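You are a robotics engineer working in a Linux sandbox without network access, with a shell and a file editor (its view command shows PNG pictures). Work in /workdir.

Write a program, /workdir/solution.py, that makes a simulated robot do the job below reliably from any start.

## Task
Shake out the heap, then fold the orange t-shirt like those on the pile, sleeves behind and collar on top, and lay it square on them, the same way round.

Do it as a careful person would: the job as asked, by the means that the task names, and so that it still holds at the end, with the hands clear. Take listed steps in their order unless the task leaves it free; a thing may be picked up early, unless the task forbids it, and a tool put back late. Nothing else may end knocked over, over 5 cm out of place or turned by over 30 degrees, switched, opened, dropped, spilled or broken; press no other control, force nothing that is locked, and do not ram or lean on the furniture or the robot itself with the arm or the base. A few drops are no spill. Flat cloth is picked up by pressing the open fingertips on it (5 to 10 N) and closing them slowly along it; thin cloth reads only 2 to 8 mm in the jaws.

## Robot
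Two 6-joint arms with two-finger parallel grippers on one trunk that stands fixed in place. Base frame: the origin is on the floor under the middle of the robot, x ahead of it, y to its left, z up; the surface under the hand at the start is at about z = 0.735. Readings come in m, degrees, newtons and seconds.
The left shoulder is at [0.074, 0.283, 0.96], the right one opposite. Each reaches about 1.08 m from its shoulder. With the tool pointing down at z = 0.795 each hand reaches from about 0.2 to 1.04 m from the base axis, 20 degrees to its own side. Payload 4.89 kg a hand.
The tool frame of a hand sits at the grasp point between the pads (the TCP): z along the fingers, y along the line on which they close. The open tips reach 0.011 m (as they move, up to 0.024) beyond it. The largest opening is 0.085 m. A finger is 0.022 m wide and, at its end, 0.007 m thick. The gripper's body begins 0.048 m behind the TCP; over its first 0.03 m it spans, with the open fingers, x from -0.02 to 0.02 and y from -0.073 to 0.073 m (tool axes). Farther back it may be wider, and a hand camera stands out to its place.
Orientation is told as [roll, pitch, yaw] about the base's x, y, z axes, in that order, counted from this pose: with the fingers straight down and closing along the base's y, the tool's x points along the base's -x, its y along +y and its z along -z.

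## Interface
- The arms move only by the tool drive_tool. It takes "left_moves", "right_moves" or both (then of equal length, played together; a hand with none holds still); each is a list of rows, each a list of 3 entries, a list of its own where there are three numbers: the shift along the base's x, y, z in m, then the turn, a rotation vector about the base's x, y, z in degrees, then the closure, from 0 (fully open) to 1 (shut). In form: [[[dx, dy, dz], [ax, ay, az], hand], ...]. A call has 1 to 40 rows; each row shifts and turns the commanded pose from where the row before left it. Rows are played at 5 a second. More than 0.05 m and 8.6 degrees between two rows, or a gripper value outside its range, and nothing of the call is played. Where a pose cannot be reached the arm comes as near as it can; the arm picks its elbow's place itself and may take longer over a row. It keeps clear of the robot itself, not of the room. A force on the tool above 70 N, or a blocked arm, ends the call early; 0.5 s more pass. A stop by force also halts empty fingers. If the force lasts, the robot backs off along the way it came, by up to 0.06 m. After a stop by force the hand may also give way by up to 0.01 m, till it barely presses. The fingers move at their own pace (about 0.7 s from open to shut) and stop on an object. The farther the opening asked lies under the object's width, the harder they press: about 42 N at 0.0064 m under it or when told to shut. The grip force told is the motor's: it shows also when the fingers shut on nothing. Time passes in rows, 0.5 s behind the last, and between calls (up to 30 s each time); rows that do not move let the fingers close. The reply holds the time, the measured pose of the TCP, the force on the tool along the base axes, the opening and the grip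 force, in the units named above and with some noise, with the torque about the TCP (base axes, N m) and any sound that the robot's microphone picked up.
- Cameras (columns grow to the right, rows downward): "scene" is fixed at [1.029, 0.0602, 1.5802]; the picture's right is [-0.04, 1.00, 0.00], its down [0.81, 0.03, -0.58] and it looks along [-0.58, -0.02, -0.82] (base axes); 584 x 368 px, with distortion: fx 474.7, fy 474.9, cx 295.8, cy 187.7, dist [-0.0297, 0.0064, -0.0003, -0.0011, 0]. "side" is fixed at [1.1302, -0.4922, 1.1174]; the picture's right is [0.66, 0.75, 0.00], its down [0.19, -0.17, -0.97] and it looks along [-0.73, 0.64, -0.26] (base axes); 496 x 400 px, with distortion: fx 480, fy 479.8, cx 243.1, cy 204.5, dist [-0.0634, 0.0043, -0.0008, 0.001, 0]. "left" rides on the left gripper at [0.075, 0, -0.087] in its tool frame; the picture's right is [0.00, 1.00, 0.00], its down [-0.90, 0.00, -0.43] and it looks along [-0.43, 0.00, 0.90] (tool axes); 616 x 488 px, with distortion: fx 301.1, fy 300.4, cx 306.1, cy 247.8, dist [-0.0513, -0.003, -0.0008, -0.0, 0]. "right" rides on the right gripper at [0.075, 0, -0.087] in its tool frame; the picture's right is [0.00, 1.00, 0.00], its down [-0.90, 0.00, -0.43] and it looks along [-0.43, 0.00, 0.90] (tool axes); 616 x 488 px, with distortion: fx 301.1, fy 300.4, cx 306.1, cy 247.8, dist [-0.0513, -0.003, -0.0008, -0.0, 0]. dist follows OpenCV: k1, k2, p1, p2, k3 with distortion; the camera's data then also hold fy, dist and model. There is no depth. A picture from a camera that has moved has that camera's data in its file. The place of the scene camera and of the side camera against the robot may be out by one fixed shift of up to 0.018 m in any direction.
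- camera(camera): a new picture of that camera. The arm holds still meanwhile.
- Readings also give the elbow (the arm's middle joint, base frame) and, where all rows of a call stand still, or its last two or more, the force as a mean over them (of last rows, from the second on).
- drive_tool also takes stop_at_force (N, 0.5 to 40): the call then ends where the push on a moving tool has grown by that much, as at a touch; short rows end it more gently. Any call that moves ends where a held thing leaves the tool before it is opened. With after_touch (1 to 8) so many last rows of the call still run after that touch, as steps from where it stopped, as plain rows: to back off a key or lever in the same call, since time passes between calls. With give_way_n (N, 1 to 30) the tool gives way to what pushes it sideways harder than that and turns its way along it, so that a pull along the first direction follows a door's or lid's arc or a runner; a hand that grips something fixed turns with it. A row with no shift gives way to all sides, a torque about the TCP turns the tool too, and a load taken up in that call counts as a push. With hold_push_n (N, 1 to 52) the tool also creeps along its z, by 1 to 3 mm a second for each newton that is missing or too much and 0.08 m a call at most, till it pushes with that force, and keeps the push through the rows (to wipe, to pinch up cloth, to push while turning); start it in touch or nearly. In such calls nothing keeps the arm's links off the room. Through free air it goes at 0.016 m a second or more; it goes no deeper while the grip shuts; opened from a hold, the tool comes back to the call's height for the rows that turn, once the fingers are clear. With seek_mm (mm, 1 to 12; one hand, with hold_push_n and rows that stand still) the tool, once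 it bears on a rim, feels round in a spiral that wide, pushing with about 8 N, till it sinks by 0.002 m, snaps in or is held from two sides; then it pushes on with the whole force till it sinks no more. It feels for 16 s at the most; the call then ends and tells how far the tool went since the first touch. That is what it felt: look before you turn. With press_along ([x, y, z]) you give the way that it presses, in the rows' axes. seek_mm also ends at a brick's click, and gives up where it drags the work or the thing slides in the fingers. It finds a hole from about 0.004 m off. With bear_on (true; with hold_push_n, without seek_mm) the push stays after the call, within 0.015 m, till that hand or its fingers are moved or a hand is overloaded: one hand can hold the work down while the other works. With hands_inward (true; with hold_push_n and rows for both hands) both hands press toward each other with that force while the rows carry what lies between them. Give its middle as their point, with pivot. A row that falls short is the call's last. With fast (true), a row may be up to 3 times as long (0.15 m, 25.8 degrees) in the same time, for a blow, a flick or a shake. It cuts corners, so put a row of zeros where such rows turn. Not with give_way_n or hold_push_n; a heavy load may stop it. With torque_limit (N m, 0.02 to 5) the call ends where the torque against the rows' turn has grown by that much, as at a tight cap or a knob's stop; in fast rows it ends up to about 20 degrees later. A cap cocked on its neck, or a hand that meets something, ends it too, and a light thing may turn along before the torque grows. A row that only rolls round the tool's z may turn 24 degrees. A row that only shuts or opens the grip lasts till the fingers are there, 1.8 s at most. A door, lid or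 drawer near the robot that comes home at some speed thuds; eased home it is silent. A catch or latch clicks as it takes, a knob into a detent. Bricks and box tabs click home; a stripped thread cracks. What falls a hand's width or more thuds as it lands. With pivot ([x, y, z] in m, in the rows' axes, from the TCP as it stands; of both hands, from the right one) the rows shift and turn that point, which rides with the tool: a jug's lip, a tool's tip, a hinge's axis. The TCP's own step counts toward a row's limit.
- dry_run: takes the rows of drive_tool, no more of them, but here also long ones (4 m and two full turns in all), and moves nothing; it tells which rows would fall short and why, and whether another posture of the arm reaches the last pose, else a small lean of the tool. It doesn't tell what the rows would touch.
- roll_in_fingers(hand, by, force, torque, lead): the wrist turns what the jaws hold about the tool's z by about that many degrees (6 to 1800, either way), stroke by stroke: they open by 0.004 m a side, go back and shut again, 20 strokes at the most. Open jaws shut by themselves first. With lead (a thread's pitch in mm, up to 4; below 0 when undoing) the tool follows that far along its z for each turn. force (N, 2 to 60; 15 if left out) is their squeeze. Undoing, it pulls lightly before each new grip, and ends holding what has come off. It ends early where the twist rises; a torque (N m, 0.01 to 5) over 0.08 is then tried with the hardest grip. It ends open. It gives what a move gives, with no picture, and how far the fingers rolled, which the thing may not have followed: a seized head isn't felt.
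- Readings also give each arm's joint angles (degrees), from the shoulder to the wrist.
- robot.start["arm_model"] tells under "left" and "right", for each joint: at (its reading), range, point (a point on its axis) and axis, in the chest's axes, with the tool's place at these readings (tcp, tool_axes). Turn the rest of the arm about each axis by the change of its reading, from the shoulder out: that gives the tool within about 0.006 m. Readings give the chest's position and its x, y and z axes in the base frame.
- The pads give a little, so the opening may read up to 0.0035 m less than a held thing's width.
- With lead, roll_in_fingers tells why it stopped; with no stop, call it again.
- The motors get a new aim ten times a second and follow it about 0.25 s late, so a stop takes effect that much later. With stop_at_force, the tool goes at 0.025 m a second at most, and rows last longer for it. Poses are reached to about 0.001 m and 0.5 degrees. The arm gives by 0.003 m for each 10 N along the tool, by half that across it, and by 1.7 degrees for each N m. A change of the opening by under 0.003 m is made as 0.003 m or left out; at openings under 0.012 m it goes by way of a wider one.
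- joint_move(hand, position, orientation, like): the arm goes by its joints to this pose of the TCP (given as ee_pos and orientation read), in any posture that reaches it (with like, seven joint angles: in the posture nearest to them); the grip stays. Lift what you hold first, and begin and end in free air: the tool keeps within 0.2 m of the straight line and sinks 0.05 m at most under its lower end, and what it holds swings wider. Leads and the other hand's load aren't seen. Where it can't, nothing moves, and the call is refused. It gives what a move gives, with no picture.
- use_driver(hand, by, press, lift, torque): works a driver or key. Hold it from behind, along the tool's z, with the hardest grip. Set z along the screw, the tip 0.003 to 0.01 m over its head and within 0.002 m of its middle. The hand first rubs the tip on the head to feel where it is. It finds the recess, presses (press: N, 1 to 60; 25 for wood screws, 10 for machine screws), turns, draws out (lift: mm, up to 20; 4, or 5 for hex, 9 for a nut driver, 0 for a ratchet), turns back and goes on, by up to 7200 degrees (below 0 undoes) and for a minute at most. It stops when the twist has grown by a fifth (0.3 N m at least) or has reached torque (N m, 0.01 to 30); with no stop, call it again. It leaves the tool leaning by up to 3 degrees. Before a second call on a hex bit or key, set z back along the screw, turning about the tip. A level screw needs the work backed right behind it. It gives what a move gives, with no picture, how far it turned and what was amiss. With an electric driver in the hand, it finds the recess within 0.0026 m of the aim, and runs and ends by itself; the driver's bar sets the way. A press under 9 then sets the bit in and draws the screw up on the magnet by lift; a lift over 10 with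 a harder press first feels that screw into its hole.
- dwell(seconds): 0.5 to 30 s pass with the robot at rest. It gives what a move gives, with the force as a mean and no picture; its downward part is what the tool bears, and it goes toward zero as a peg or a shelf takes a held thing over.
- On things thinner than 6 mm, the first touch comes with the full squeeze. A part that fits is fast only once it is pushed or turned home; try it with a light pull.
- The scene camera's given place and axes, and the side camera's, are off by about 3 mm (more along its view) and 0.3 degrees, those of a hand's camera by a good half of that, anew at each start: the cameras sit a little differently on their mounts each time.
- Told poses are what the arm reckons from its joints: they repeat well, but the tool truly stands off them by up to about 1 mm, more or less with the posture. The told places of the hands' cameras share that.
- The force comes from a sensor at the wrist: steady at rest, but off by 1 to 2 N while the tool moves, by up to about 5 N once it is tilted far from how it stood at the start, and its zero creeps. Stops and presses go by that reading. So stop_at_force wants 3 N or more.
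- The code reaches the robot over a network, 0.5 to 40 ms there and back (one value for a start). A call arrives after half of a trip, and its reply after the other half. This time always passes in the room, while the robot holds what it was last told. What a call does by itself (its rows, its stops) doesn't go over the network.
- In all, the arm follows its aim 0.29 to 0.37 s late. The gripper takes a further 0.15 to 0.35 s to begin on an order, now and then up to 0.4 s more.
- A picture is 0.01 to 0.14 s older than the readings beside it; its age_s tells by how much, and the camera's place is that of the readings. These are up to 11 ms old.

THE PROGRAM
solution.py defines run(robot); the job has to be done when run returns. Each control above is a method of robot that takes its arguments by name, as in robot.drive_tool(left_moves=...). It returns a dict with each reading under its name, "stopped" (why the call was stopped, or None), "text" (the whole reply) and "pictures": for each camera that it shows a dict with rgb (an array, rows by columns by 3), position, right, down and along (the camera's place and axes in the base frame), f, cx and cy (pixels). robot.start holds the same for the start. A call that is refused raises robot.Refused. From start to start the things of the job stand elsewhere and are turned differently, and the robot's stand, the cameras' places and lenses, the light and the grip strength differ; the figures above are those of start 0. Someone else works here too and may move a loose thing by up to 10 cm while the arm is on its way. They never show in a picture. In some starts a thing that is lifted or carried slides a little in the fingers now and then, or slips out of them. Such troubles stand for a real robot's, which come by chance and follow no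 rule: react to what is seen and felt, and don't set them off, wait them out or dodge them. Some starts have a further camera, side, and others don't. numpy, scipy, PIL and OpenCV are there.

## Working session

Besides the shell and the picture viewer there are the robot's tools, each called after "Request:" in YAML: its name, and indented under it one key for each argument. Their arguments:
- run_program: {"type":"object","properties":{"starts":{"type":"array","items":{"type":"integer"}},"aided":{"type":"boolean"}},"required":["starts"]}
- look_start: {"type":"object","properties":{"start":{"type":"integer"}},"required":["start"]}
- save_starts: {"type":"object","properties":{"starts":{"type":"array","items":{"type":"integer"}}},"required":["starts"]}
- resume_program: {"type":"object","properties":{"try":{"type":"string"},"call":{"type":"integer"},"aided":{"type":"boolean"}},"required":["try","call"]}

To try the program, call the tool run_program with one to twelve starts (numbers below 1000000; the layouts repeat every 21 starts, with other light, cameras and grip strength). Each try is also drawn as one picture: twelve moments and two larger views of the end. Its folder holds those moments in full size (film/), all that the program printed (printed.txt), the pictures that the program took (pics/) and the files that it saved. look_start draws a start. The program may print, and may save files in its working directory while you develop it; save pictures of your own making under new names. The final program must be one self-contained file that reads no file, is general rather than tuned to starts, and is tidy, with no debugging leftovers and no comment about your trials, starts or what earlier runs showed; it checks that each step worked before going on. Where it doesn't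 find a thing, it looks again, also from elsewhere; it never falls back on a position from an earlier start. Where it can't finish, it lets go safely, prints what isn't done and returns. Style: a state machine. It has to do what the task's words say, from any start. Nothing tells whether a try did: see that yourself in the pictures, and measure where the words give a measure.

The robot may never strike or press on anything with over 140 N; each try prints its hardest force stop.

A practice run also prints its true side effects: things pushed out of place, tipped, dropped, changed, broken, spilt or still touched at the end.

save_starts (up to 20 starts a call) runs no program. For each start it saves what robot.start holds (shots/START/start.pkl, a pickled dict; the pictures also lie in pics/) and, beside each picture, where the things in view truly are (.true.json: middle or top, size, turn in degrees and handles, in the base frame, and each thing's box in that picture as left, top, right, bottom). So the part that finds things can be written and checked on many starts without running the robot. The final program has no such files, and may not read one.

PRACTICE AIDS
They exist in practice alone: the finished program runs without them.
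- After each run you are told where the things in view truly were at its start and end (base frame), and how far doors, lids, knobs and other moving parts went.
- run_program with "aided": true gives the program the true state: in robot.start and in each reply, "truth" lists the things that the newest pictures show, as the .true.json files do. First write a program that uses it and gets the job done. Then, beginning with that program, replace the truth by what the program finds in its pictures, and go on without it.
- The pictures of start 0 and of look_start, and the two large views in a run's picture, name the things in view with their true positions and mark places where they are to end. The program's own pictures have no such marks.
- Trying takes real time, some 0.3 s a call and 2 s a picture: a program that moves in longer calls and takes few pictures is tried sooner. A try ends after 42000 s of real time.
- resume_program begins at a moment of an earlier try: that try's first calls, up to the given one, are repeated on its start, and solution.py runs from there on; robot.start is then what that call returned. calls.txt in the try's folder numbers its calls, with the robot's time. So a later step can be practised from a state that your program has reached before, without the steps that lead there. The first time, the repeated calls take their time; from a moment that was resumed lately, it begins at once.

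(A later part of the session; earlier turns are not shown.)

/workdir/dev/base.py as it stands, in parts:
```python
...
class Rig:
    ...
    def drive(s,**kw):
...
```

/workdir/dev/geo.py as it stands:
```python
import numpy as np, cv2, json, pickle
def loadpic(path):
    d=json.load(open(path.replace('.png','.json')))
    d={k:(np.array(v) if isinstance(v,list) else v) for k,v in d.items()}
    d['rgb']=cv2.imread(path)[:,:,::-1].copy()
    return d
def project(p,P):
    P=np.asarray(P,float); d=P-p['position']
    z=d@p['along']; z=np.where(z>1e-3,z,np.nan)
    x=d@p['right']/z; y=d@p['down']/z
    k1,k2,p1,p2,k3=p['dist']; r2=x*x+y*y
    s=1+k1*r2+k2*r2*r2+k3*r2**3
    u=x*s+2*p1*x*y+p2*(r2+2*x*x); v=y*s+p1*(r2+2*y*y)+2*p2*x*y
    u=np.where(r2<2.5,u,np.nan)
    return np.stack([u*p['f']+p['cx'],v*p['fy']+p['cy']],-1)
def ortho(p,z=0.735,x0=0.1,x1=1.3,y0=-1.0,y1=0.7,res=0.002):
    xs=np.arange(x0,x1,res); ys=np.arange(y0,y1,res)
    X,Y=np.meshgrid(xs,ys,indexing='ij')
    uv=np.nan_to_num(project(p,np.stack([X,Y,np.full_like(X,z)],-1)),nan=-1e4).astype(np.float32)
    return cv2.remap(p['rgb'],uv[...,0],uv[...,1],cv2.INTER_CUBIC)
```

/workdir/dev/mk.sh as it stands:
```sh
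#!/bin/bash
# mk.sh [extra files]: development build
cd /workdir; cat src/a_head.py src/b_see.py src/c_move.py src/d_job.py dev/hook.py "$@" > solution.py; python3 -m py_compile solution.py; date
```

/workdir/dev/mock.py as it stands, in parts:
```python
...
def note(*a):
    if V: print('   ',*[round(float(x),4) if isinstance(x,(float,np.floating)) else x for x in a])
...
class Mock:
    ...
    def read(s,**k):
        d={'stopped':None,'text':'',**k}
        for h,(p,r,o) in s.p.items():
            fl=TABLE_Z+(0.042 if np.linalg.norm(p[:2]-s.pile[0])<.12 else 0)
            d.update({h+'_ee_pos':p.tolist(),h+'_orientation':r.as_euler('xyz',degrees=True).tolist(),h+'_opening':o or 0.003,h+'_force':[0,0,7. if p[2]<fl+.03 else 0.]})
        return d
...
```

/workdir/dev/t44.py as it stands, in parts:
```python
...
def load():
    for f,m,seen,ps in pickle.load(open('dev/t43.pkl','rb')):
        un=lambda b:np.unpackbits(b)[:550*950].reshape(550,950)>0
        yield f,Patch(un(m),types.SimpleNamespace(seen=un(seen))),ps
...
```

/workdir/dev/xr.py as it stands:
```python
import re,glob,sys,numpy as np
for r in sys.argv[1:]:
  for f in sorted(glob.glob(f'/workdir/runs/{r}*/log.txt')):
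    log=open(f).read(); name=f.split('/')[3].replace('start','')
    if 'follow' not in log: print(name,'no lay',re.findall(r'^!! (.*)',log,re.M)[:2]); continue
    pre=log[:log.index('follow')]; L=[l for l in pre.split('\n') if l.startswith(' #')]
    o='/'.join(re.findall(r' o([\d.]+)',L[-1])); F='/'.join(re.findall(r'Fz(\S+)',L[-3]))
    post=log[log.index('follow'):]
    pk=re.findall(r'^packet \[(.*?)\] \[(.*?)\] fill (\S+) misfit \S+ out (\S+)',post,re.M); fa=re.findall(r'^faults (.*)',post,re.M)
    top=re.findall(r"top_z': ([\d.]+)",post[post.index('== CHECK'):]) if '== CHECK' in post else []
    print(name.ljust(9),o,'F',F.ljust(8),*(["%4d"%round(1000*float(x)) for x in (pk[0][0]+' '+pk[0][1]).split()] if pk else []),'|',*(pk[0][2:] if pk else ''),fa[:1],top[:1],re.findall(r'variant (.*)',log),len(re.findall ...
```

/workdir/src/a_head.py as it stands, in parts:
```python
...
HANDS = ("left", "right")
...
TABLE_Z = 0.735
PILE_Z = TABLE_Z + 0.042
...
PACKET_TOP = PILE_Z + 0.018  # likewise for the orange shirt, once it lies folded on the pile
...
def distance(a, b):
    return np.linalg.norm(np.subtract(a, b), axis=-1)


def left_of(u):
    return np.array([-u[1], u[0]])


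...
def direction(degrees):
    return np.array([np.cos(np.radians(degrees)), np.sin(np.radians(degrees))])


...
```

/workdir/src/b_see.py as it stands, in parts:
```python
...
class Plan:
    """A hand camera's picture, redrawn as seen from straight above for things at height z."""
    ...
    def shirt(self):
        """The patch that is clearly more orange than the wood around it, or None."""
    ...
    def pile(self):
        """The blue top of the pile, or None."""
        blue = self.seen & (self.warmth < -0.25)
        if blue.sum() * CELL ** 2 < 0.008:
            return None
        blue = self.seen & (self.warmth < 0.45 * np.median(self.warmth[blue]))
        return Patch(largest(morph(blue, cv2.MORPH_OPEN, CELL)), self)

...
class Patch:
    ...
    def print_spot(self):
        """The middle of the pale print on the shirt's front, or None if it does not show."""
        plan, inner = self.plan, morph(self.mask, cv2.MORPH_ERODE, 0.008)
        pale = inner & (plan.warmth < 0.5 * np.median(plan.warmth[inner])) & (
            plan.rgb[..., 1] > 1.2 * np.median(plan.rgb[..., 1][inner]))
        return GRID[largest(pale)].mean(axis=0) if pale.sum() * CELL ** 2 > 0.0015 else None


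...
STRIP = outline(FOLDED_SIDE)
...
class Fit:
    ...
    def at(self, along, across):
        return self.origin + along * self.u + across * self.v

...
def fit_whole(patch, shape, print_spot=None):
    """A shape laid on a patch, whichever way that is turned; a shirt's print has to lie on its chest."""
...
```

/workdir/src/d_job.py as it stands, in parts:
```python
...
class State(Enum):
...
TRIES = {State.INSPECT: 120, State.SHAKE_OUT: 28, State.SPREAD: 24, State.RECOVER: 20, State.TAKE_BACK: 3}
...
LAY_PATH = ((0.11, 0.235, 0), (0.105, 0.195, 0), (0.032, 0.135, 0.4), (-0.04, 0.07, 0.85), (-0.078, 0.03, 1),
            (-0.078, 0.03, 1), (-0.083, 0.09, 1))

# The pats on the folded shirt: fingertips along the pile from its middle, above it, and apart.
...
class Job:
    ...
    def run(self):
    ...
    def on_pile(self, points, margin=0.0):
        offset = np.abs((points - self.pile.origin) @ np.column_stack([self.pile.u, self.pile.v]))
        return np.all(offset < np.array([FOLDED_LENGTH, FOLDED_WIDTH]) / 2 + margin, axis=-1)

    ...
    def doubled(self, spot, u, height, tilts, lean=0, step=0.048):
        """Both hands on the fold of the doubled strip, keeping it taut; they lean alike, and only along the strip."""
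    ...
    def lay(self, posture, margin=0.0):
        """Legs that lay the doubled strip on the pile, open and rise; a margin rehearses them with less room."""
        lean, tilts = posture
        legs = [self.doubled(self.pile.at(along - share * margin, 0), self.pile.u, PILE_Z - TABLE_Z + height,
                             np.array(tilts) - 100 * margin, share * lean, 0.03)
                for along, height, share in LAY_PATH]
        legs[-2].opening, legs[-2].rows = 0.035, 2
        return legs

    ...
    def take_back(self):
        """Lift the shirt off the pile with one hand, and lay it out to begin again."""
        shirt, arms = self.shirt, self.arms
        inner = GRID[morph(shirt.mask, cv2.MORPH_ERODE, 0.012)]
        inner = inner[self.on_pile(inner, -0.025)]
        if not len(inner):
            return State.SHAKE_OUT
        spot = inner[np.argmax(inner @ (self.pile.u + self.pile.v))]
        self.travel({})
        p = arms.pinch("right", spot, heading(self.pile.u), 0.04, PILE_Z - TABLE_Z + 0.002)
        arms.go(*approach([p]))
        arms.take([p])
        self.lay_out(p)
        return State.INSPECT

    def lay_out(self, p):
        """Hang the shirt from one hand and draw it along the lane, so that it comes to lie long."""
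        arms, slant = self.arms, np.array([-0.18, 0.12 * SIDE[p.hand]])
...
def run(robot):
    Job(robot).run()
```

```bash
cd /workdir && python3 dev/xr.py 020 021 022 023 024 025 026 027 028 029 030 031 2>&1 | cut -c1-200; for r in runs/032*; do echo $r; awk '/== STACK/{f=1} /follow/{f=0} f' $r/log.txt | grep '^ #' | sed -n 2,6p | grep -B1 -m1 -E 'o[0-9]\.[0-9]' | cut -c1-170; done
```

```text
020_12 no lay []
021_12 no lay ['a move ended early (stopped in row 2 (right hand): the held thing left the tool; the commanded pose is now the measured one)']
022_1     7.0/7.0 F 4.2/7.6  -121  106  -95   97  227  192 | 0.8469 0.0092 [] ['0.818'] [] 
022_10    6.2/6.2 F 6.7/5.9  -122  118 -100  101  240  201 | 0.8473 0.0108 [] ['0.816'] [] 
022_11    7.1/7.1 F 4.9/4.6  -120  120  -98   97  240  195 | 0.8438 0.0085 [] ['0.822'] [] 
022_17    6.0/6.8 F 6.0/7.1  -128  106 -103   90  234  193 | 0.8419 0.0077 [] ['0.819'] [] 
022_7     6.0/3.9 F 6.8/4.3  -116  112  -98  105  228  202 | 0.8533 0.0141 [] ['0.824'] [] 
022_8     6.4/6.4 F 6.3/5.3  -121  113 -100   93  234  192 | 0.8653 0.011 [] ['0.82'] [] 
023_1015  6.5/6.8 F 5.5/9.7  -127  110 -102   92  238  194 | 0.8411 0.0074 [] ['0.822'] [] 
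023_13    6.1/7.5 F 8.2/8.7  -125  112  -96   97  237  193 | 0.8534 0.009 [] ['0.819'] [] 
023_14    6.8/6.8 F 3.7/4.4  -120  116  -91   92  236  183 | 0.8791 0.0057 [] ['0.817'] [] 
023_15    6.3/6.7 F 6.6/4.8  -119  116  -94   98  236  191 | 0.8441 0.009 [] ['0.822'] [] 
023_16    6.8/6.8 F 5.3/7.2  | [] [] [] 2
023_18    6.0/4.0 F 7.8/4.7  -119  110  -97  104  228  201 | 0.8179 0.0106 [] ['0.824'] [] 
023_19    6.0/6.4 F 7.3/6.9  -130  116  -92   93  245  185 | 0.8835 0.0058 [] ['0.82'] [] 
023_2044  4.4/4.8 F 3.9/5.7  -119  114 -101  103  233  204 | 0.8366 0.0094 [] ['0.825'] [] 
023_3     6.4/9.6 F 4.6/9.6  -119  109  -92   94  228  186 | 0.8317 0.0163 [] ['0.819'] [] 
023_4     4.4/7.3 F 5.1/7.5  -122  107 -100   84  229  184 | 0.8779 0.0053 [] ['0.823'] [] 
023_5004  6.5/7.2 F 5.3/7.1  -122  103  -95   90  224  185 | 0.8465 0.0105 [] ['0.824'] [] 1
023_9     7.1/7.1 F 5.3/5.6  -117  112 -100   89  229  190 | 0.8638 0.0085 [] ['0.819'] [] 
024_2116  4.0/6.8 F 2.1/6.3  -115  106  -96   94  221  190 | 0.8226 0.0108 [] ['0.826'] ['B'] 
024_2249  4.4/3.6 F 7.6/4.3  -109  109 -109   89  218  198 | 0.8415 0.0155 [] ['0.827'] ['B'] 
024_2394  6.5/6.5 F 7.5/7.8  -110  117  -89   96  227  185 | 0.8725 0.0077 [] ['0.818'] ['B'] 
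024_2553  6.3/6.3 F 5.3/8.4  -106  117  -94  102  223  196 | 0.848 0.0087 [] ['0.819'] ['B'] 
024_2698  4.8/4.4 F 6.1/6.0  -109  107  -91  103  216  194 | 0.7828 0.0154 [] ['0.818'] ['B'] 3
024_2848  6.4/6.0 F 7.0/7.5  -115  111  -92  102  226  194 | 0.8386 0.0145 [] ['0.821'] ['B'] 
024_2988  6.9/5.0 F 5.3/3.9  -111  112 -111   98  223  209 | 0.8186 0.0191 [] ['0.828'] ['A'] 
024_3134  7.1/6.5 F 12.2/7.2  -32  151  -22  188  183  211 | 0.578 0.0488 [] ['0.838'] ['A'] 13
024_3277  5.9/6.5 F 5.4/8.1  -111  117  -92   91  228  183 | 0.886 0.0069 [] ['0.815'] ['A'] 
024_3440  7.2/3.6 F 4.0/5.2  -112  115 -102   98  227  200 | 0.8569 0.0109 [] ['0.819'] ['A'] 
024_3581  7.2/6.9 F 4.5/8.2  -113  114  -99  111  227  210 | 0.8314 0.0196 [] ['0.814'] ['A'] 
024_3735  6.4/6.7 F 5.2/7.3  -112  118  -95   92  230  187 | 0.8725 0.0108 [] ['0.819'] ['A'] 
025_0 no lay []
026_2249  8.4/6.4 F 7.0/7.2  -121  115  -90  111  236  201 | 0.8236 0.0138 [] ['0.814'] [] 
027_2249  5.6/5.2 F 9.1/6.7  -112  115  -96   92  227  188 | 0.8705 0.0096 ['[0.107 0.638 0.664 0.493]'] ['0.83'] ["{'GRIP_SPAN': 0.104, 'GRIP_WIDTH': 0.07}"] 
028_2249  5.2/5.6 F 8.0/7.2  -111  121  -93   90  232  184 | 0.8772 0.0075 ['[0.276 0.503 0.63  0.422]'] ['0.829'] ["{'GRIP_SPAN': 0.104, 'GRIP_WIDTH': 0.06}"] 
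029_2249  4.4/4.0 F 7.2/8.1  -106  125 -100   93  232  193 | 0.8713 0.01 ['[0.433 0.67  0.66  0.353]'] ['0.826'] ["{'GRIP_SPAN': 0.118, 'GRIP_WIDTH': 0.06}"] 
030_2249  4.0/4.4 F 5.7/5.2  | [] [] ["{'GRIP_SPAN': 0.1, 'GRIP_WIDTH': 0.06}"] 1
031_2249  4.4/5.6 F 4.9/4.3   -52  132  -96   95  185  191 | 0.8352 0.0175 ['[2.483 1.168 0.845 0.634]'] ['0.833'] ["{'GRIP_SPAN': 0.104, 'GRIP_WIDTH': 0.066}"] 
runs/032_start4200
 #65 t=99.6 r22 l[0.564 0.035 0.758][  0 -12 -91] Fz5.9 o60.3 g2 r[ 0.563 -0.074  0.758][  0 -12  89] Fz6.8 o60.8 g1 
 #66 t=105.9 r230 l[0.564 0.035 0.763][  1 -12 -91] Fz7.3 o3.6 g40 r[ 0.563 -0.074  0.763][  0 -12  90] Fz7.2 o4.3 g12 
runs/032_start4203
 #66 t=96.4 r19 l[0.557 0.04  0.759][  0 -12 -90] Fz9.9 o60.8 g2 r[ 0.555 -0.07   0.758][  0 -12  90] Fz9.4 o60.8 g2 
 #67 t=102.7 r255 l[0.557 0.039 0.764][  0 -12 -90] Fz8.6 o7.6 g17 r[ 0.555 -0.069  0.764][  0 -12  90] Fz7.6 o6.5 g28 
runs/032_start4205
 #64 t=94.4 r54 l[0.548 0.027 0.759][  0 -12 -89] Fz8.4 o60.8 g2 r[ 0.549 -0.082  0.759][  0 -12  91] Fz8.0 o60.5 g2 
 #65 t=100.6 r258 l[0.549 0.026 0.764][  0 -12 -90] Fz8.0 o7.7 g15 r[ 0.549 -0.082  0.764][  0 -12  91] Fz9.5 o7.1 g22 
runs/032_start4206
 #66 t=100.0 r49 l[0.555 0.066 0.759][  0 -12 -90] Fz7.3 o60.9 g2 r[ 0.556 -0.044  0.759][  0 -12  90] Fz8.2 o60.9 g2 
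 #67 t=102.7 r100 l[0.555 0.066 0.764][  0 -12 -90] Fz7.4 o7.2 g21 r[ 0.557 -0.043  0.764][ -1 -12  90] Fz9.0 o7.2 g25 
runs/032_start4207
runs/032_start4208
 #67 t=103.5 r23 l[0.553 0.19  0.759][  0 -12 -87] Fz4.6 o60.8 g1 r[0.556 0.078 0.758][  0 -12  93] Fz8.3 o60.5 g1 
 #68 t=109.9 r273 l[0.553 0.19  0.765][  0 -12 -87] Fz4.7 o6.8 g14 r[0.556 0.078 0.764][  0 -12  93] Fz5.9 o7.1 g21 
runs/032_start4209
 #65 t=100.1 r21 l[0.55  0.129 0.759][  0 -12 -90] Fz6.2 o60.8 g1 r[0.548 0.018 0.758][  0 -12  90] Fz7.4 o61.2 g2 
 #66 t=102.8 r94 l[0.55  0.129 0.764][  0 -12 -90] Fz5.6 o7.2 g17 r[0.548 0.019 0.764][  0 -13  90] Fz8.9 o6.4 g15 
runs/032_start4210
 #72 t=99.1 r25 l[0.638 0.028 0.76 ][  0 -28 -90] Fz7.5 o60.5 g1 r[ 0.64  -0.085  0.759][ 0 -8 90] Fz7.0 o60.5 g1 
 #73 t=105.7 r285 l[0.639 0.027 0.765][  0 -28 -90] Fz7.3 o4.9 g37 r[ 0.64  -0.085  0.765][ 0 -8 90] Fz8.4 o7.6 g16 
runs/032_start4211
 #65 t=95.6 r22 l[0.552 0.029 0.759][  0 -20 -88] Fz9.5 o60.8 g2 r[ 0.555 -0.08   0.759][  0 -12  92] Fz8.1 o60.4 g2 
 #66 t=98.1 r94 l[0.552 0.028 0.765][  0 -20 -88] Fz8.1 o6.0 g31 r[ 0.555 -0.08   0.765][  0 -12  92] Fz8.5 o7.2 g26 
runs/032_start4214
 #67 t=97.1 r22 l[0.559 0.027 0.759][  0 -12 -90] Fz6.7 o60.7 g1 r[ 0.558 -0.083  0.759][  0 -12  90] Fz7.0 o60.7 g1 
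 #68 t=99.7 r116 l[0.559 0.026 0.765][  0 -12 -90] Fz7.7 o7.8 g24 r[ 0.558 -0.082  0.764][  0 -12  90] Fz6.8 o8.1 g20 
runs/032_start4216
 #67 t=97.0 r23 l[0.556 0.058 0.759][  0 -12 -88] Fz9.9 o60.8 g3 r[ 0.557 -0.051  0.759][  0 -12  92] Fz4.7 o60.1 g0 
 #68 t=99.6 r106 l[0.556 0.058 0.764][  0 -12 -87] Fz12.1 o7.2 g26 r[ 0.557 -0.051  0.765][  0 -12  92] Fz5.0 o7.2 g21 
runs/032_start4217
 #68 t=99.3 r25 l[0.551 0.034 0.759][  0 -12 -89] Fz7.4 o60.7 g1 r[ 0.552 -0.079  0.758][  0 -12  91] Fz9.7 o60.5 g1 
 #69 t=106.0 r285 l[0.551 0.033 0.765][  0 -12 -89] Fz8.8 o7.9 g15 r[ 0.552 -0.078  0.764][  0 -12  91] Fz9.9 o7.9 g17 
```

```bash
cd /workdir && cat dev/prof.py; cat dev/st.py; sed -n 1,40p dev/t6.py
```

```text
# prof.py run: profile views from the left hand, and side crops
import sys,glob,json,cv2,numpy as np,re; sys.path.insert(0,'dev')
from geo import loadpic,project
rows=[]
for r in sys.argv[1:]:
  log=open(f'runs/{r}/log.txt').read(); m=(re.findall(r"^at \[\s*(\S+)\s+(\S+?)\s*\] (\S+)",log,re.M) or [(0.36,-0.413)])[-1]; o=np.array([*map(float,m[:2]),0.79])
  for f in sorted(glob.glob(f'runs/{r}/pics/*.png')):
    p=loadpic(f); left=f.endswith('left.png')
    if left and p['position'][2]>0.9 or not (left or f.endswith('side.png')): continue
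    if not left and not (rows and len(rows[-1])==1): continue
    q=project(p,o).astype(int); h=int(0.16*p['f']/np.linalg.norm(p['position']-o)); big=cv2.copyMakeBorder(p['rgb'],600,600,600,600,0)
    im=cv2.resize(big[q[1]+600-h//2:q[1]+600+h//2,q[0]+600-h:q[0]+600+h],(600,300),interpolation=cv2.INTER_CUBIC)
    if left: rows.append([im[::-1,::-1]])
    else: rows[-1].append(im)
cv2.imwrite('dev/o.png',np.vstack([np.hstack(r) for r in rows if len(r)==2])[:,:,::-1])
# st.py run...: plan views at flat, half folded, strip, packet
exec(open('dev/t6.py').read().split("if __name__")[0])
import re,json,os
ims=[]; S=int(os.environ.get('S',300))
for r in sys.argv[1:]:
    log=open(f'runs/{r}/log.txt').read()
    fs=sorted(glob.glob(f'runs/{r}/pics/*.png')); got={}
    for f in fs:
        if not f.endswith(('left.png','right.png')): continue
        j=json.load(open(f[:-3]+'json'))
        if j['position'][2]<1.3 or int(f.split('/')[-1][:3])<20: continue
        pl=Plan(loadpic(f),TABLE_Z+0.004); s=pl.shirt()
        if not s or not s.whole: continue
        k=0 if s.area>0.125 else 1 if s.area>0.095 and 0 in got else 2 if s.area>0.06 and 1 in got else None
        if k is not None and k not in got:
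            fit=fit_whole(s,(FLAT,HALF_FOLDED,STRIP)[k],s.print_spot())
            got[k]=show(pl,c=fit.at(-0.215,0),R=0.26,S=S,lines=[fit.origin+fit.shape[:,:2]@np.vstack([fit.u,fit.v])])
        if len(got)==3: break
    hand=[f for f in fs if f.endswith(('right.png','left.png'))][-1]
    pl=Plan(loadpic(hand),PACKET_TOP); s=pl.shirt(); got[3]=show(pl,c=s.centre,R=0.16,S=S); cv2.putText(got[3],r,(4,16),0,0.55,(255,255,255),1)
    ims+=[got.get(k,got[3]*0) for k in range(4)]
sheet(ims,8 if len(ims)>16 else 4)
import sys,glob,time; sys.path.insert(0,'dev')
from geo import loadpic
exec(open('src/a_head.py').read()+open('src/b_see.py').read())
def show(plan,pts=(),patch=None,c=None,R=0.2,S=300,lines=()):
    im=plan.rgb.copy(); im[~plan.seen]*=0.5; im=im.astype(np.uint8)
    c=patch.centre if c is None else c
    k=S/(2*R); M=np.array([[CELL*k,0,(ORIGIN[1]-c[1]+R)*k],[0,CELL*k,(ORIGIN[0]-c[0]+R)*k]])
    im=cv2.warpAffine(im,M,(S,S),flags=cv2.INTER_CUBIC); px=lambda p:(int(round((p[1]-c[1]+R)*k)),int(round((p[0]-c[0]+R)*k)))
    if patch is not None:
        for p in patch.outline[::2]: cv2.circle(im,px(p),0,(0,255,0),-1)
    for l in lines: cv2.polylines(im,[np.array([px(p) for p in l])],True,(255,255,0),1)
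    for p,col in pts: cv2.circle(im,px(p),2,col,-1)
    return im
def sheet(ims,n):
    while len(ims)%n: ims.append(ims[0]*0)
    cv2.imwrite('dev/o.png',np.vstack([np.hstack(ims[i:i+n]) for i in range(0,len(ims),n)])[:,:,::-1])
if __name__=='__main__':
  ims=[]
  for s in range(21,31):
    fs=sorted(glob.glob(f'runs/009_start{s}/pics/*.png')); t=time.time()
    L=Plan(loadpic(fs[-4]),TABLE_Z); R=Plan(loadpic(fs[-3]),TABLE_Z)
    print(s,R.edge(0,(-0.5,-0.05),(0.55,0.12)),L.edge(0,(-0.2,0.15),(0.55,0.12)),L.edge(1,(0.42,0.8),(0.1,0.75)),[None if p is None else (p.centre.round(3),round(p.area,4),p.whole) for p in (L.shirt(),R.shirt())])
    pl=Plan(loadpic(fs[-1])); p=pl.shirt()
    tr=[l for l in open(f'runs/009_start{s}/printed.txt') if l.startswith('cam')][-1]; tr=eval(tr[tr.index('{'):])
    a=np.array(tr['own_corners'][2][:2]); b=np.array(tr['own_corners'][3][:2]); u=unit(b-a); v=left_of(u)
    ims.append(show(pl,[(q,(0,255,255)) for q in p.corners()]+[(a,(255,0,0)),(b,(255,0,0)),(a-0.01*u-0.012*v,(0,0,255)),(b+0.014*u,(0,0,255))],p,R=0.17,S=340))
  print(time.time()-t)
  sheet(ims,5)
```

```bash
cd /workdir && cat > dev/sides.py <<'E'
# sides.py run...: lateral extents of strip and packet along their length (mm)
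exec(open('dev/t6.py').read().split("if __name__")[0])
import re,json,os
np.set_printoptions(linewidth=220)
def prof(s,o,u,xs):
    q=(s.points-o)@np.column_stack([u,left_of(u)])
    return [[ (f(q[np.abs(q[:,0]-x)<0.004,1])*1000 if (np.abs(q[:,0]-x)<0.004).any() else np.nan) for x in xs] for f in (np.max,np.min)]
A=[];B=[]
for r in sys.argv[1:]:
    log=open(f'runs/{r}/log.txt').read()
    fs=sorted(glob.glob(f'runs/{r}/pics/*.png')); got={}; strip=None
    for f in fs:
        if not f.endswith(('left.png','right.png')): continue
        j=json.load(open(f[:-3]+'json'))
        if j['position'][2]<1.3 or int(f.split('/')[-1][:3])<30: continue
        pl=Plan(loadpic(f),TABLE_Z+0.004); s=pl.shirt()
        if s and s.whole and 0.06<s.area<0.08:
            fit=fit_whole(s,STRIP,s.print_spot())
            if fit.error<0.007: strip=prof(s,fit.origin,fit.u,[-.04,-.1,-.16,-.22,-.28,-.34,-.38,-.415]); break
    hand=[f for f in fs if f.endswith(('right.png','left.png'))][-1]
    pl=Plan(loadpic(hand),PACKET_TOP); s=pl.shirt()
    m=re.findall(r'^at \[\s*(\S+)\s+(\S+?)\s*\] (\S+)',log,re.M) or re.findall(r'^pile \[\s*(\S+)\s+(\S+?)\s*\] (\S+)',log,re.M)
    p=np.array([float(m[-1][0]),float(m[-1][1])]); u=direction(float(m[-1][2]))
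    pk=prof(s,p,u,[-.095,-.06,-.03,0,.03,.055,.075]); A.append(strip); B.append(pk)
    print(r[-9:],np.round(strip[0]).astype(int),np.round(strip[1]).astype(int),'|',np.round(pk[0]).astype(int),np.round(pk[1]).astype(int))
print('mean',*np.round(np.mean(A,0)),*np.round(np.mean(B,0))); print('sd',*np.round(np.std(A,0),1),*np.round(np.std(B,0),1))
E
python3 dev/sides.py $(ls runs | grep ^032); S=240 python3 dev/st.py $(ls runs | grep ^032)
```

```text
start4200 [85 78 72 73 74 81 82 82] [-79 -82 -83 -81 -82 -81 -78 -76] | [ 80  83  92  94  99 102 103] [ -81  -88  -91  -93 -102 -108 -108]
start4203 [84 82 82 82 86 88 88 88] [-76 -82 -82 -84 -86 -88 -86 -84] | [88 88 87 91 93 95 93] [-77 -83 -86 -91 -98 -94 -80]
start4205 [85 79 78 80 83 84 84 82] [-81 -83 -80 -80 -81 -82 -84 -84] | [78 76 77 83 86 90 91] [-80 -88 -92 -93 -97 -97 -98]
start4206 [85 82 78 80 81 83 83 83] [-81 -82 -82 -82 -81 -83 -81 -79] | [80 82 85 90 94 94 90] [-81 -83 -87 -89 -93 -93 -90]
start4207 [98 90 86 84 88 90 88 88] [-84 -86 -84 -86 -86 -86 -86 -86] | [ 85  86  93 103 107 109 105] [-90 -88 -91 -91 -92 -92 -93]
start4208 [83 80 76 79 80 82 84 87] [-81 -81 -76 -78 -81 -82 -85 -85] | [80 80 86 89 92 96 97] [-82 -85 -85 -90 -95 -98 -98]
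start4209 [84 80 80 80 80 82 82 84] [-80 -84 -82 -82 -82 -82 -76 -80] | [83 83 86 91 92 96 93] [-78 -82 -86 -90 -93 -97 -94]
start4210 [84 79 75 76 80 83 85 88] [-80 -81 -79 -82 -84 -83 -85 -84] | [ 79  83  87  90 100  99 101] [-82 -85 -88 -91 -94 -97 -98]
start4211 [83 76 76 78 81 83 84 85] [-79 -80 -78 -81 -81 -83 -84 -85] | [82 81 86 88 92 98 96] [-82 -83 -86 -90 -95 -96 -96]
start4214 [77 77 77 80 82 84 84 85] [-79 -79 -77 -80 -82 -84 -86 -85] | [79 77 78 84 86 88 90] [ -81  -86  -88  -91  -95 -100  -99]
start4216 [81 77 74 78 83 83 85 86] [-79 -79 -80 -82 -83 -83 -85 -86] | [82 85 88 90 93 96 92] [-81 -82 -86 -89 -94 -97 -96]
start4217 [90 80 77 79 80 83 83 83] [-83 -84 -81 -83 -82 -81 -83 -83] | [ 84  84  88  91  97 103  96] [-81 -85 -87 -89 -90 -90 -87]
mean [85. 80. 78. 79. 81. 84. 84. 85.] [-80. -82. -80. -82. -83. -83. -83. -83.] [82. 82. 86. 90. 94. 97. 96.] [-81. -85. -88. -91. -95. -97. -95.]
sd [4.8 3.3 3.5 2.7 3.3 2.4 1.8 2.1] [1.9 2.1 2.4 2.1 1.8 1.9 3.2 3. ] [2.9 3.3 4.5 4.9 5.6 5.5 4.9] [2.9 2.2 2.3 1.2 3.1 4.4 6.7]
```

View /workdir/dev/o.png

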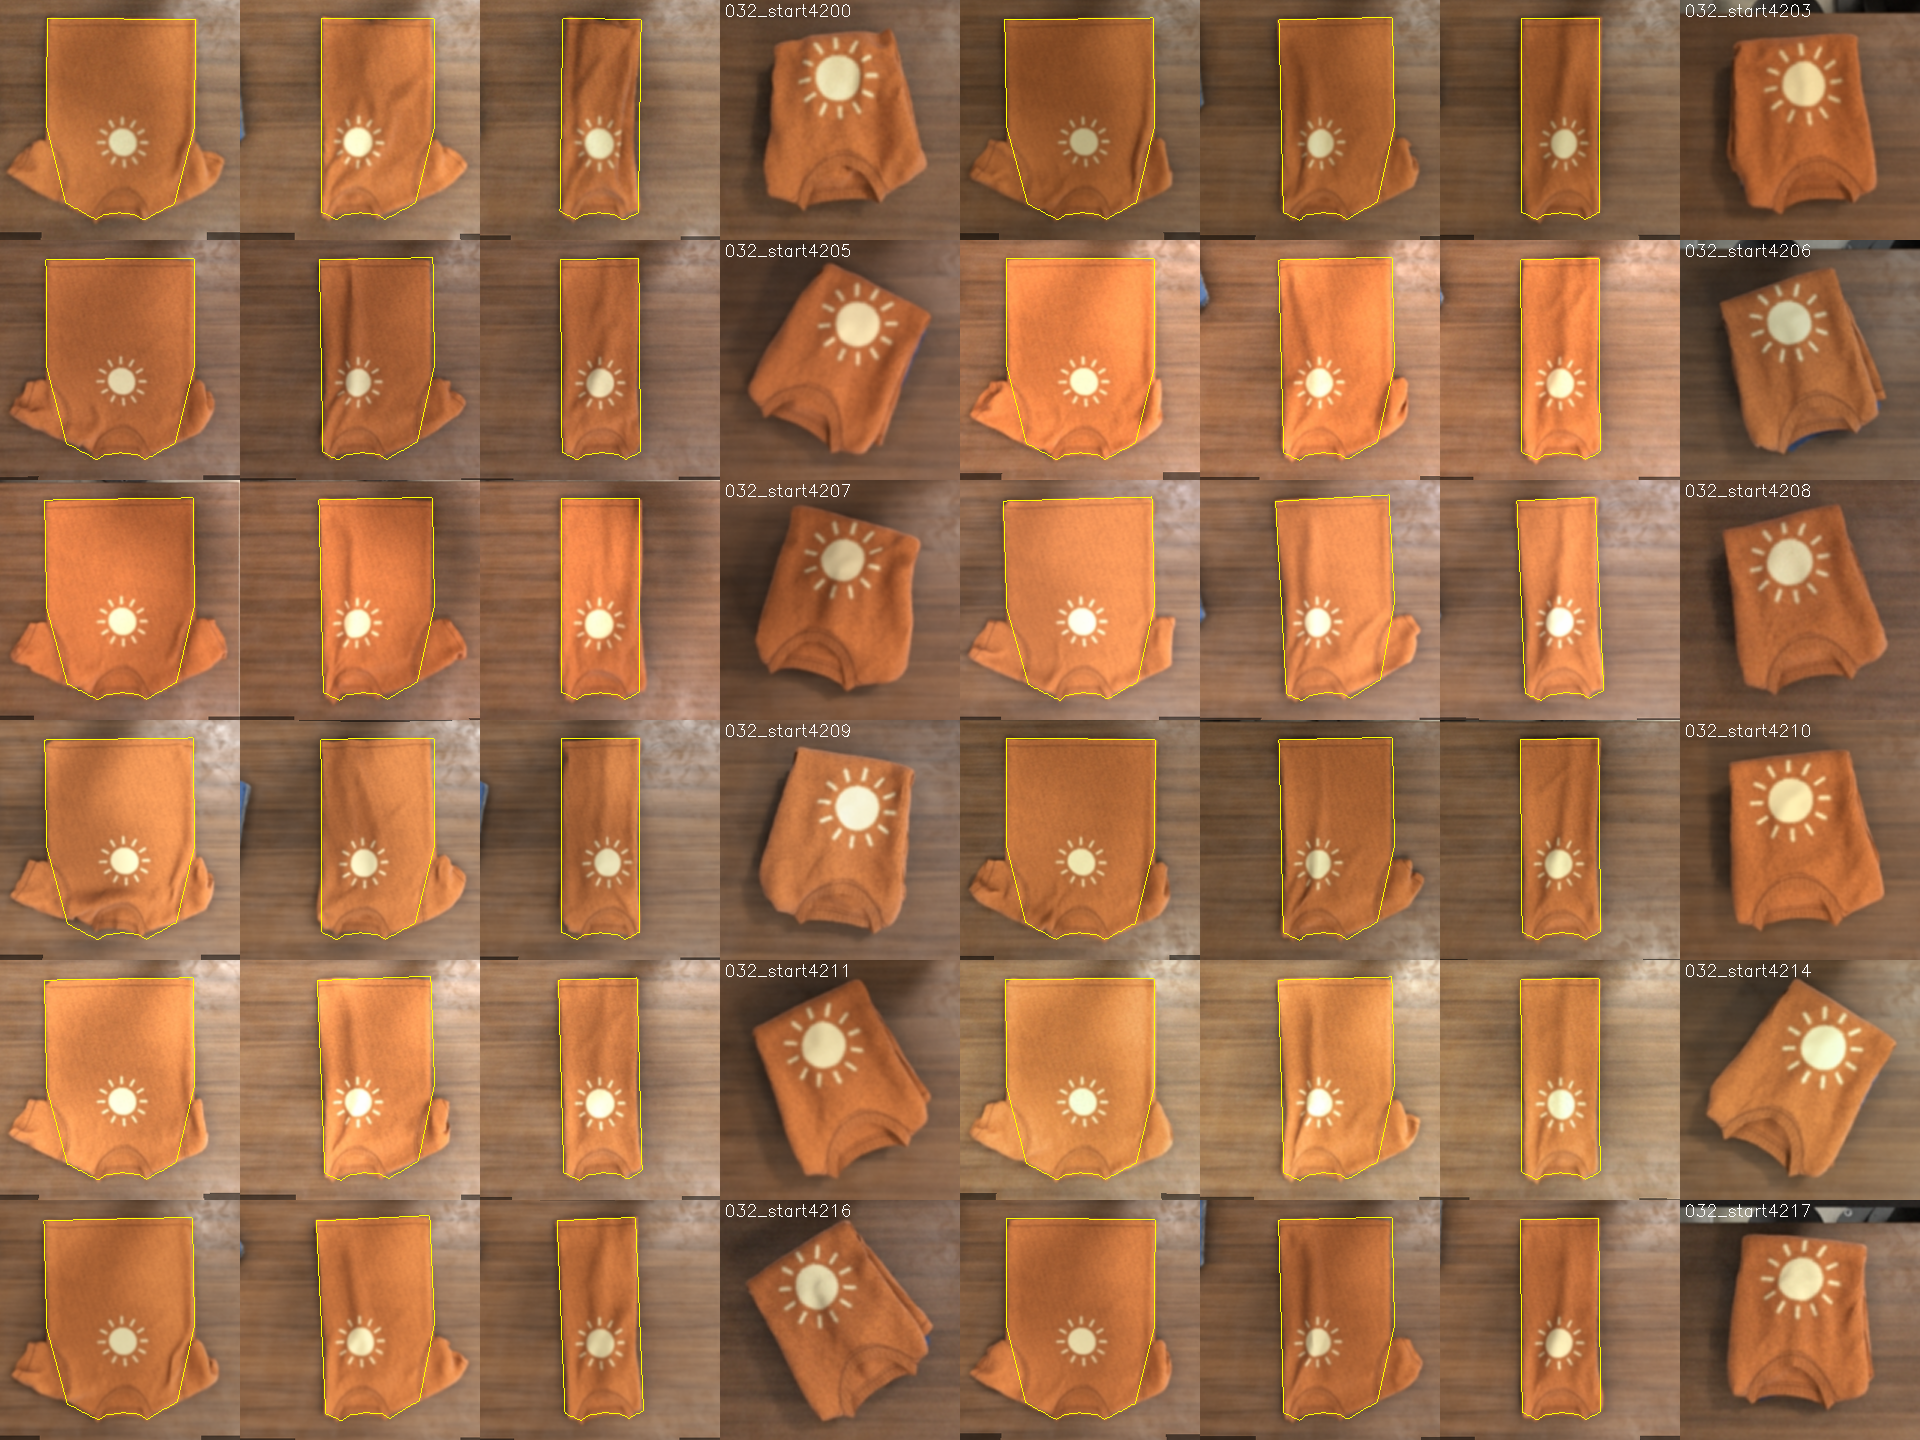

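```bash
cd /workdir && cat dev/v1.py; cat dev/piles.py; cat dev/seq.py; cat dev/x4.py; cat dev/xs.py; nproc; free -g | head -2
```

```text
PILES_XY=[(0.527,-0.364),(0.414,-0.33),(0.358,-0.414),(0.452,-0.362),(0.433,-0.364),(0.441,-0.456),(0.371,-0.345),(0.591,-0.693),(0.534,-0.225),(0.527,-0.263),(0.616,-0.439),(0.409,-0.495),(0.439,-0.522),(0.418,-0.387),(0.411,-0.433),(0.509,-0.371),(0.383,-0.368),(0.346,-0.361),(0.488,-0.445),(0.451,-0.432)]
_survey=Job.survey
def _s(job):
    r=_survey(job); k=int(np.argmin(distance(PILES_XY,job.pile.origin))); variant(job,k); return r
Job.survey=_s
def variant(job,k):
    global FOLD_LINE, LAY_PATH
    if k in (16,2,0,12,10,13):
        FOLD_LINE=0.212; note('variant B')
    else: note('variant A')
PILES=[(0, 0.527, -0.364, 4), (1, 0.414, -0.33, 22), (2, 0.358, -0.414, 8), (3, 0.452, -0.362, 5), (4, 0.433, -0.364, 17), (5, 0.441, -0.456, -27), (6, 0.371, -0.345, 16), (7, 0.591, -0.693, -14), (8, 0.534, -0.225, 13), (9, 0.527, -0.263, -11), (10, 0.616, -0.439, 6), (11, 0.409, -0.495, 24), (12, 0.439, -0.522, 25), (13, 0.418, -0.387, 24), (14, 0.411, -0.433, -32), (15, 0.509, -0.371, -11), (16, 0.383, -0.368, 33), (17, 0.346, -0.361, -4), (18, 0.488, -0.445, 9), (19, 0.451, -0.432, 7)]
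# seq.py run [first]: all inspection plan views of a run
exec(open('dev/t6.py').read().split("if __name__")[0])
import re,json,os
ims=[]; S=int(os.environ.get('S',330)); r=sys.argv[1]; first=int(sys.argv[2]) if len(sys.argv)>2 else 6
for f in sorted(glob.glob(f'runs/{r}/pics/*.png')):
    n=int(f.split('/')[-1][:3])
    if not f.endswith(('left.png','right.png')) or n<first: continue
    j=json.load(open(f[:-3]+'json'))
    if j['position'][2]<1.2 or j['along'][2]>-0.9: continue
    pl=Plan(loadpic(f),TABLE_Z+0.004); s=pl.shirt()
    if not s: continue
    h=fit_hem(s); pts=[(c,(0,255,255)) for c in s.corners()]
    im=show(pl,pts,c=s.centre,R=0.33,S=S,lines=[h.origin+h.shape[:,:2]@np.vstack([h.u,h.v])] if h else [])
    cv2.putText(im,f'{n} A{s.area:.3f} c{s.centre.round(2)}',(4,16),0,0.5,(255,255,255),1); ims.append(im)
sheet(ims,5)
_setup=setup
def setup(job):
    _setup(job); arms=job.arms
    def shot(label,profile=True):
        pile=job.pile
        spot=pile.at(0.0,0.2); T=turned(heading(pile.u)-90,-45*pile.v)
        try:
            job.travel({'left':arms.pose('left',spot,0.16,T)}); arms.go(Leg({'left':arms.pose('left',spot,0.10,T)}))
            job.robot.r.camera(camera='left')
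        except Trouble as e: note('no profile',e); job.travel({})
        L=job.robot.r.camera(camera='side')
        for t in L.get('truth') or []:
            if 'orange' in t['name']: note('TOP',label,t['top_z'],t['neck'])
    def at(along,across,height,yaw=0,opening=OPEN,step=0.03):
        pile=job.pile
        return Leg({"right": arms.pose("right", pile.at(along,across), PILE_Z-TABLE_Z+height-(TIP-finger_reach(opening)), turned(heading(pile.u)+yaw), leans_along(pile.u,50))},opening,step)
    def pats(spots,opening,height,yaw=0):
        job.travel(at(*spots[0],0.12,yaw).poses); legs=[]
        for al,ac in spots: legs+=[at(al,ac,0.06,yaw,opening,0.048),at(al,ac,height,yaw,opening),Leg(rows=1),at(al,ac,0.06,yaw,opening)]
        arms.go(*legs)
    def pat():
        shot('laid')
        pats([(-0.098,0),(-0.055,0),(-0.01,0),(0.035,0)],OPEN,0.013); shot('wide')
        pats([(-0.06,0),(-0.02,0),(0.02,0)],0.03,0.015); shot('narrow')
        job.travel(at(-0.07,0,0.12).poses)
        arms.go(at(-0.06,0,0.07,0,0.05),at(-0.06,0,0.024,0,0.05),at(0.04,0,0.024,0,0.05,step=0.02),at(0.04,0,0.1,0,0.05)); shot('wipe')
        return State.INSPECT
    job.pat=pat
# xs.py run ox oy ang: crops of all pictures of an experiment run around the cloth, and the last plan view
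exec(open('dev/t6.py').read().split("if __name__")[0])
import json
from geo import project
r=sys.argv[1]; o=np.array([float(sys.argv[2]),float(sys.argv[3])]); u=direction(float(sys.argv[4])); sel=sys.argv[5] if len(sys.argv)>5 else None
fs=sorted(glob.glob(f'runs/{r}/pics/*.png'))
if sel: fs=[f for f in fs if int(f.split('/')[-1][:3]) in eval(sel)]
ims=[]; S=380
for f in fs:
    p=loadpic(f); n=f.split('/')[-1][:-4]
    if 'left' in n or 'right' in n:
        if p['position'][2]>1.18 and p['along'][2]<-0.9:
            near=np.linalg.norm(p['position'][:2]-o)<0.15
            pl=Plan(p,PILE_Z+0.018 if near else 0.745); s=pl.shirt()
            im=show(pl,c=o if near or not s else s.centre,R=0.16 if near else 0.25,S=S,lines=[o+PILE[:,:2]@np.vstack([u,left_of(u)])])
        else: im=cv2.resize(p['rgb'][20:400,116:496],(S,S))
    else:
        a=np.log(p['rgb']+4.); m=((a[...,0]-a[...,2])>0.85)&(p['rgb'][...,0]>130)
        try:
            t=[t for t in json.load(open(f[:-3]+'true.json'))['things'] if 'orange' in t['name']][0]; b=t['box']
        except Exception:
            m=largest(morph(m,cv2.MORPH_OPEN,0.004)); ys,xs=np.nonzero(m); b=[xs.min(),ys.min(),xs.max(),ys.max()] if len(xs) else [0,0,400,400]
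        cx,cy=(b[0]+b[2])//2,(b[1]+b[3])//2; h=int(max(b[2]-b[0],b[3]-b[1],120)*0.62)
        im=cv2.resize(cv2.copyMakeBorder(p['rgb'],400,400,400,400,0)[cy+400-h:cy+400+h,cx+400-h:cx+400+h],(S,S),interpolation=cv2.INTER_CUBIC)
    im=im.copy(); cv2.putText(im,n,(4,16),0,0.55,(255,255,255),1); ims.append(im)
sheet(ims,4)
2
               total        used        free      shared  buff/cache   available
Mem:               3           0           3           0           0           3
```

```bash
cd /workdir && cp -r src dev/src_v4 && python3 - <<'E'
import re
p='src/d_job.py'; s=open(p).read()
old='''        lean, tilts = posture
        legs = [self.doubled(self.pile.at(along - share * margin, 0), self.pile.u, PILE_Z - TABLE_Z + height,
'''
new='''        lean, tilts = posture
        legs = [self.doubled(self.pile.at(along - LAG * lean - share * margin, 0), self.pile.u, PILE_Z - TABLE_Z + height,
'''
assert old in s; s=s.replace(old,new)
old='''            (-0.078, 0.03, 1), (-0.083, 0.09, 1))
'''
new=old+'''LAG = 0.0003  # how far the shirt comes to lie toward the hands' lean, for each degree of it
'''
assert old in s; s=s.replace(old,new)
old='''        inner = inner[self.on_pile(inner, -0.025)]
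'''
new='''        inner = inner[self.on_pile(inner, -0.035)]
'''
assert old in s; s=s.replace(old,new)
old='''        self.lay_out(p)
        return State.INSPECT
'''
new='''        self.lay_out(p)
        self.visits, self.shakes = Counter({State.TAKE_BACK: self.visits[State.TAKE_BACK]}), 1
        self.hem_is_next = False
        return State.INSPECT
'''
assert old in s; s=s.replace(old,new)
open(p,'w').write(s)
E
cat > dev/v3.py <<'E'
SNAP=False
PILES_XY=[(0.527,-0.364),(0.414,-0.33),(0.358,-0.414),(0.452,-0.362),(0.433,-0.364),(0.441,-0.456),(0.371,-0.345),(0.591,-0.693),(0.534,-0.225),(0.527,-0.263),(0.616,-0.439),(0.409,-0.495),(0.439,-0.522),(0.418,-0.387),(0.411,-0.433),(0.509,-0.371),(0.383,-0.368),(0.346,-0.361),(0.488,-0.445),(0.451,-0.432)]
# layout: (state, which held call of that state, share of its rows, hand)
FAULTS={0:'back',6:'back',9:'back',14:'back',12:'back',3:('stack',2,0.6,'left'),8:('stack',3,0.5,'right'),5:('fold_right',1,0.5,'left'),10:('shake_out',3,0.5,'left'),16:('spread',1,0.6,'right'),11:('fold_left',1,0.4,'left'),17:'none'}
TRIES[State.SHAKE_OUT]=14; TRIES[State.TAKE_BACK]=1; TRIES[State.RECOVER]=8
def setup(job):
    survey=job.survey
    def s():
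        r=survey(); k=int(np.argmin(distance(PILES_XY,job.pile.origin))); inject(job,FAULTS.get(k,'none')); return r
    job.survey=s
def inject(job,fault):
    note('variant',fault); spy=job.robot
    if fault=='none': return
    if fault=='back':
        check=job.check
        def c():
            check(); job.check=check; job.stacked=False; return State.TAKE_BACK
        job.check=c; return
    name,nth,share,hand=fault; f=getattr(job,name); drive=spy.drive_tool; count=[0]
    def d(**kw):
        if job.arms.holding and all(job.arms.opening[h]==0 for h in HANDS):
            count[0]+=1
            if count[0]==nth:
                spy.drive_tool=drive; setattr(job,name,f); note('INJECT')
                drive(**{k:(v[:int(len(v)*share)] if k.endswith('moves') else v) for k,v in kw.items()})
                z=[0,0,0]; L=dict(drive(**{hand+'_moves':[[z,z,0.6],[z,z,0.6],[z,z,0.6],[z,z,1],[z,z,1]]})); L['stopped']='the held thing left the tool'; return L
        return drive(**kw)
    def g():
        spy.drive_tool=d
        try: return f()
        finally: spy.drive_tool=drive
    setattr(job,name,g)
E
python3 dev/mock.py 2>&1 | cut -c1-150; dev/mk.sh dev/v3.py
```

```text
The shirt lies folded on the pile.
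0 103 42 shake_out spread fold_right fold_left stack
The shirt lies folded on the pile.
1 103 42 shake_out spread fold_right fold_left stack
The shirt lies folded on the pile.
2 104 42 shake_out spread fold_right fold_left stack
The shirt lies folded on the pile.
3 103 42 shake_out spread fold_right fold_left stack
The shirt lies folded on the pile.
4 104 42 shake_out spread fold_right fold_left stack
The shirt lies folded on the pile.
5 104 42 shake_out spread fold_right fold_left stack
The shirt lies folded on the pile.
6 103 42 shake_out spread fold_right fold_left stack
The shirt lies folded on the pile.
7 156 60 shake_out pull_nearer shake_out spread fold_right fold_left stack slide_pile stack slide_pile
The shirt lies folded on the pile.
8 105 42 shake_out spread fold_right fold_left stack
The shirt lies folded on the pile.
9 105 42 shake_out spread fold_right fold_left stack
The shirt lies folded on the pile.
10 107 43 shake_out spread fold_right fold_left stack
The shirt lies folded on the pile.
11 105 42 shake_out spread fold_right fold_left stack
The shirt lies folded on the pile.
12 106 42 shake_out spread fold_right fold_left stack
The shirt lies folded on the pile.
13 104 42 shake_out spread fold_right fold_left stack
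The shirt lies folded on the pile.
14 104 42 shake_out spread fold_right fold_left stack
The shirt lies folded on the pile.
15 104 42 shake_out spread fold_right fold_left stack
The shirt lies folded on the pile.
16 103 42 shake_out spread fold_right fold_left stack
The shirt lies folded on the pile.
17 104 42 shake_out spread fold_right fold_left stack
The shirt lies folded on the pile.
18 104 42 shake_out spread fold_right fold_left stack
The shirt lies folded on the pile.
19 104 42 shake_out spread fold_right fold_left stack
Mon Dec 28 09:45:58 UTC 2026
```

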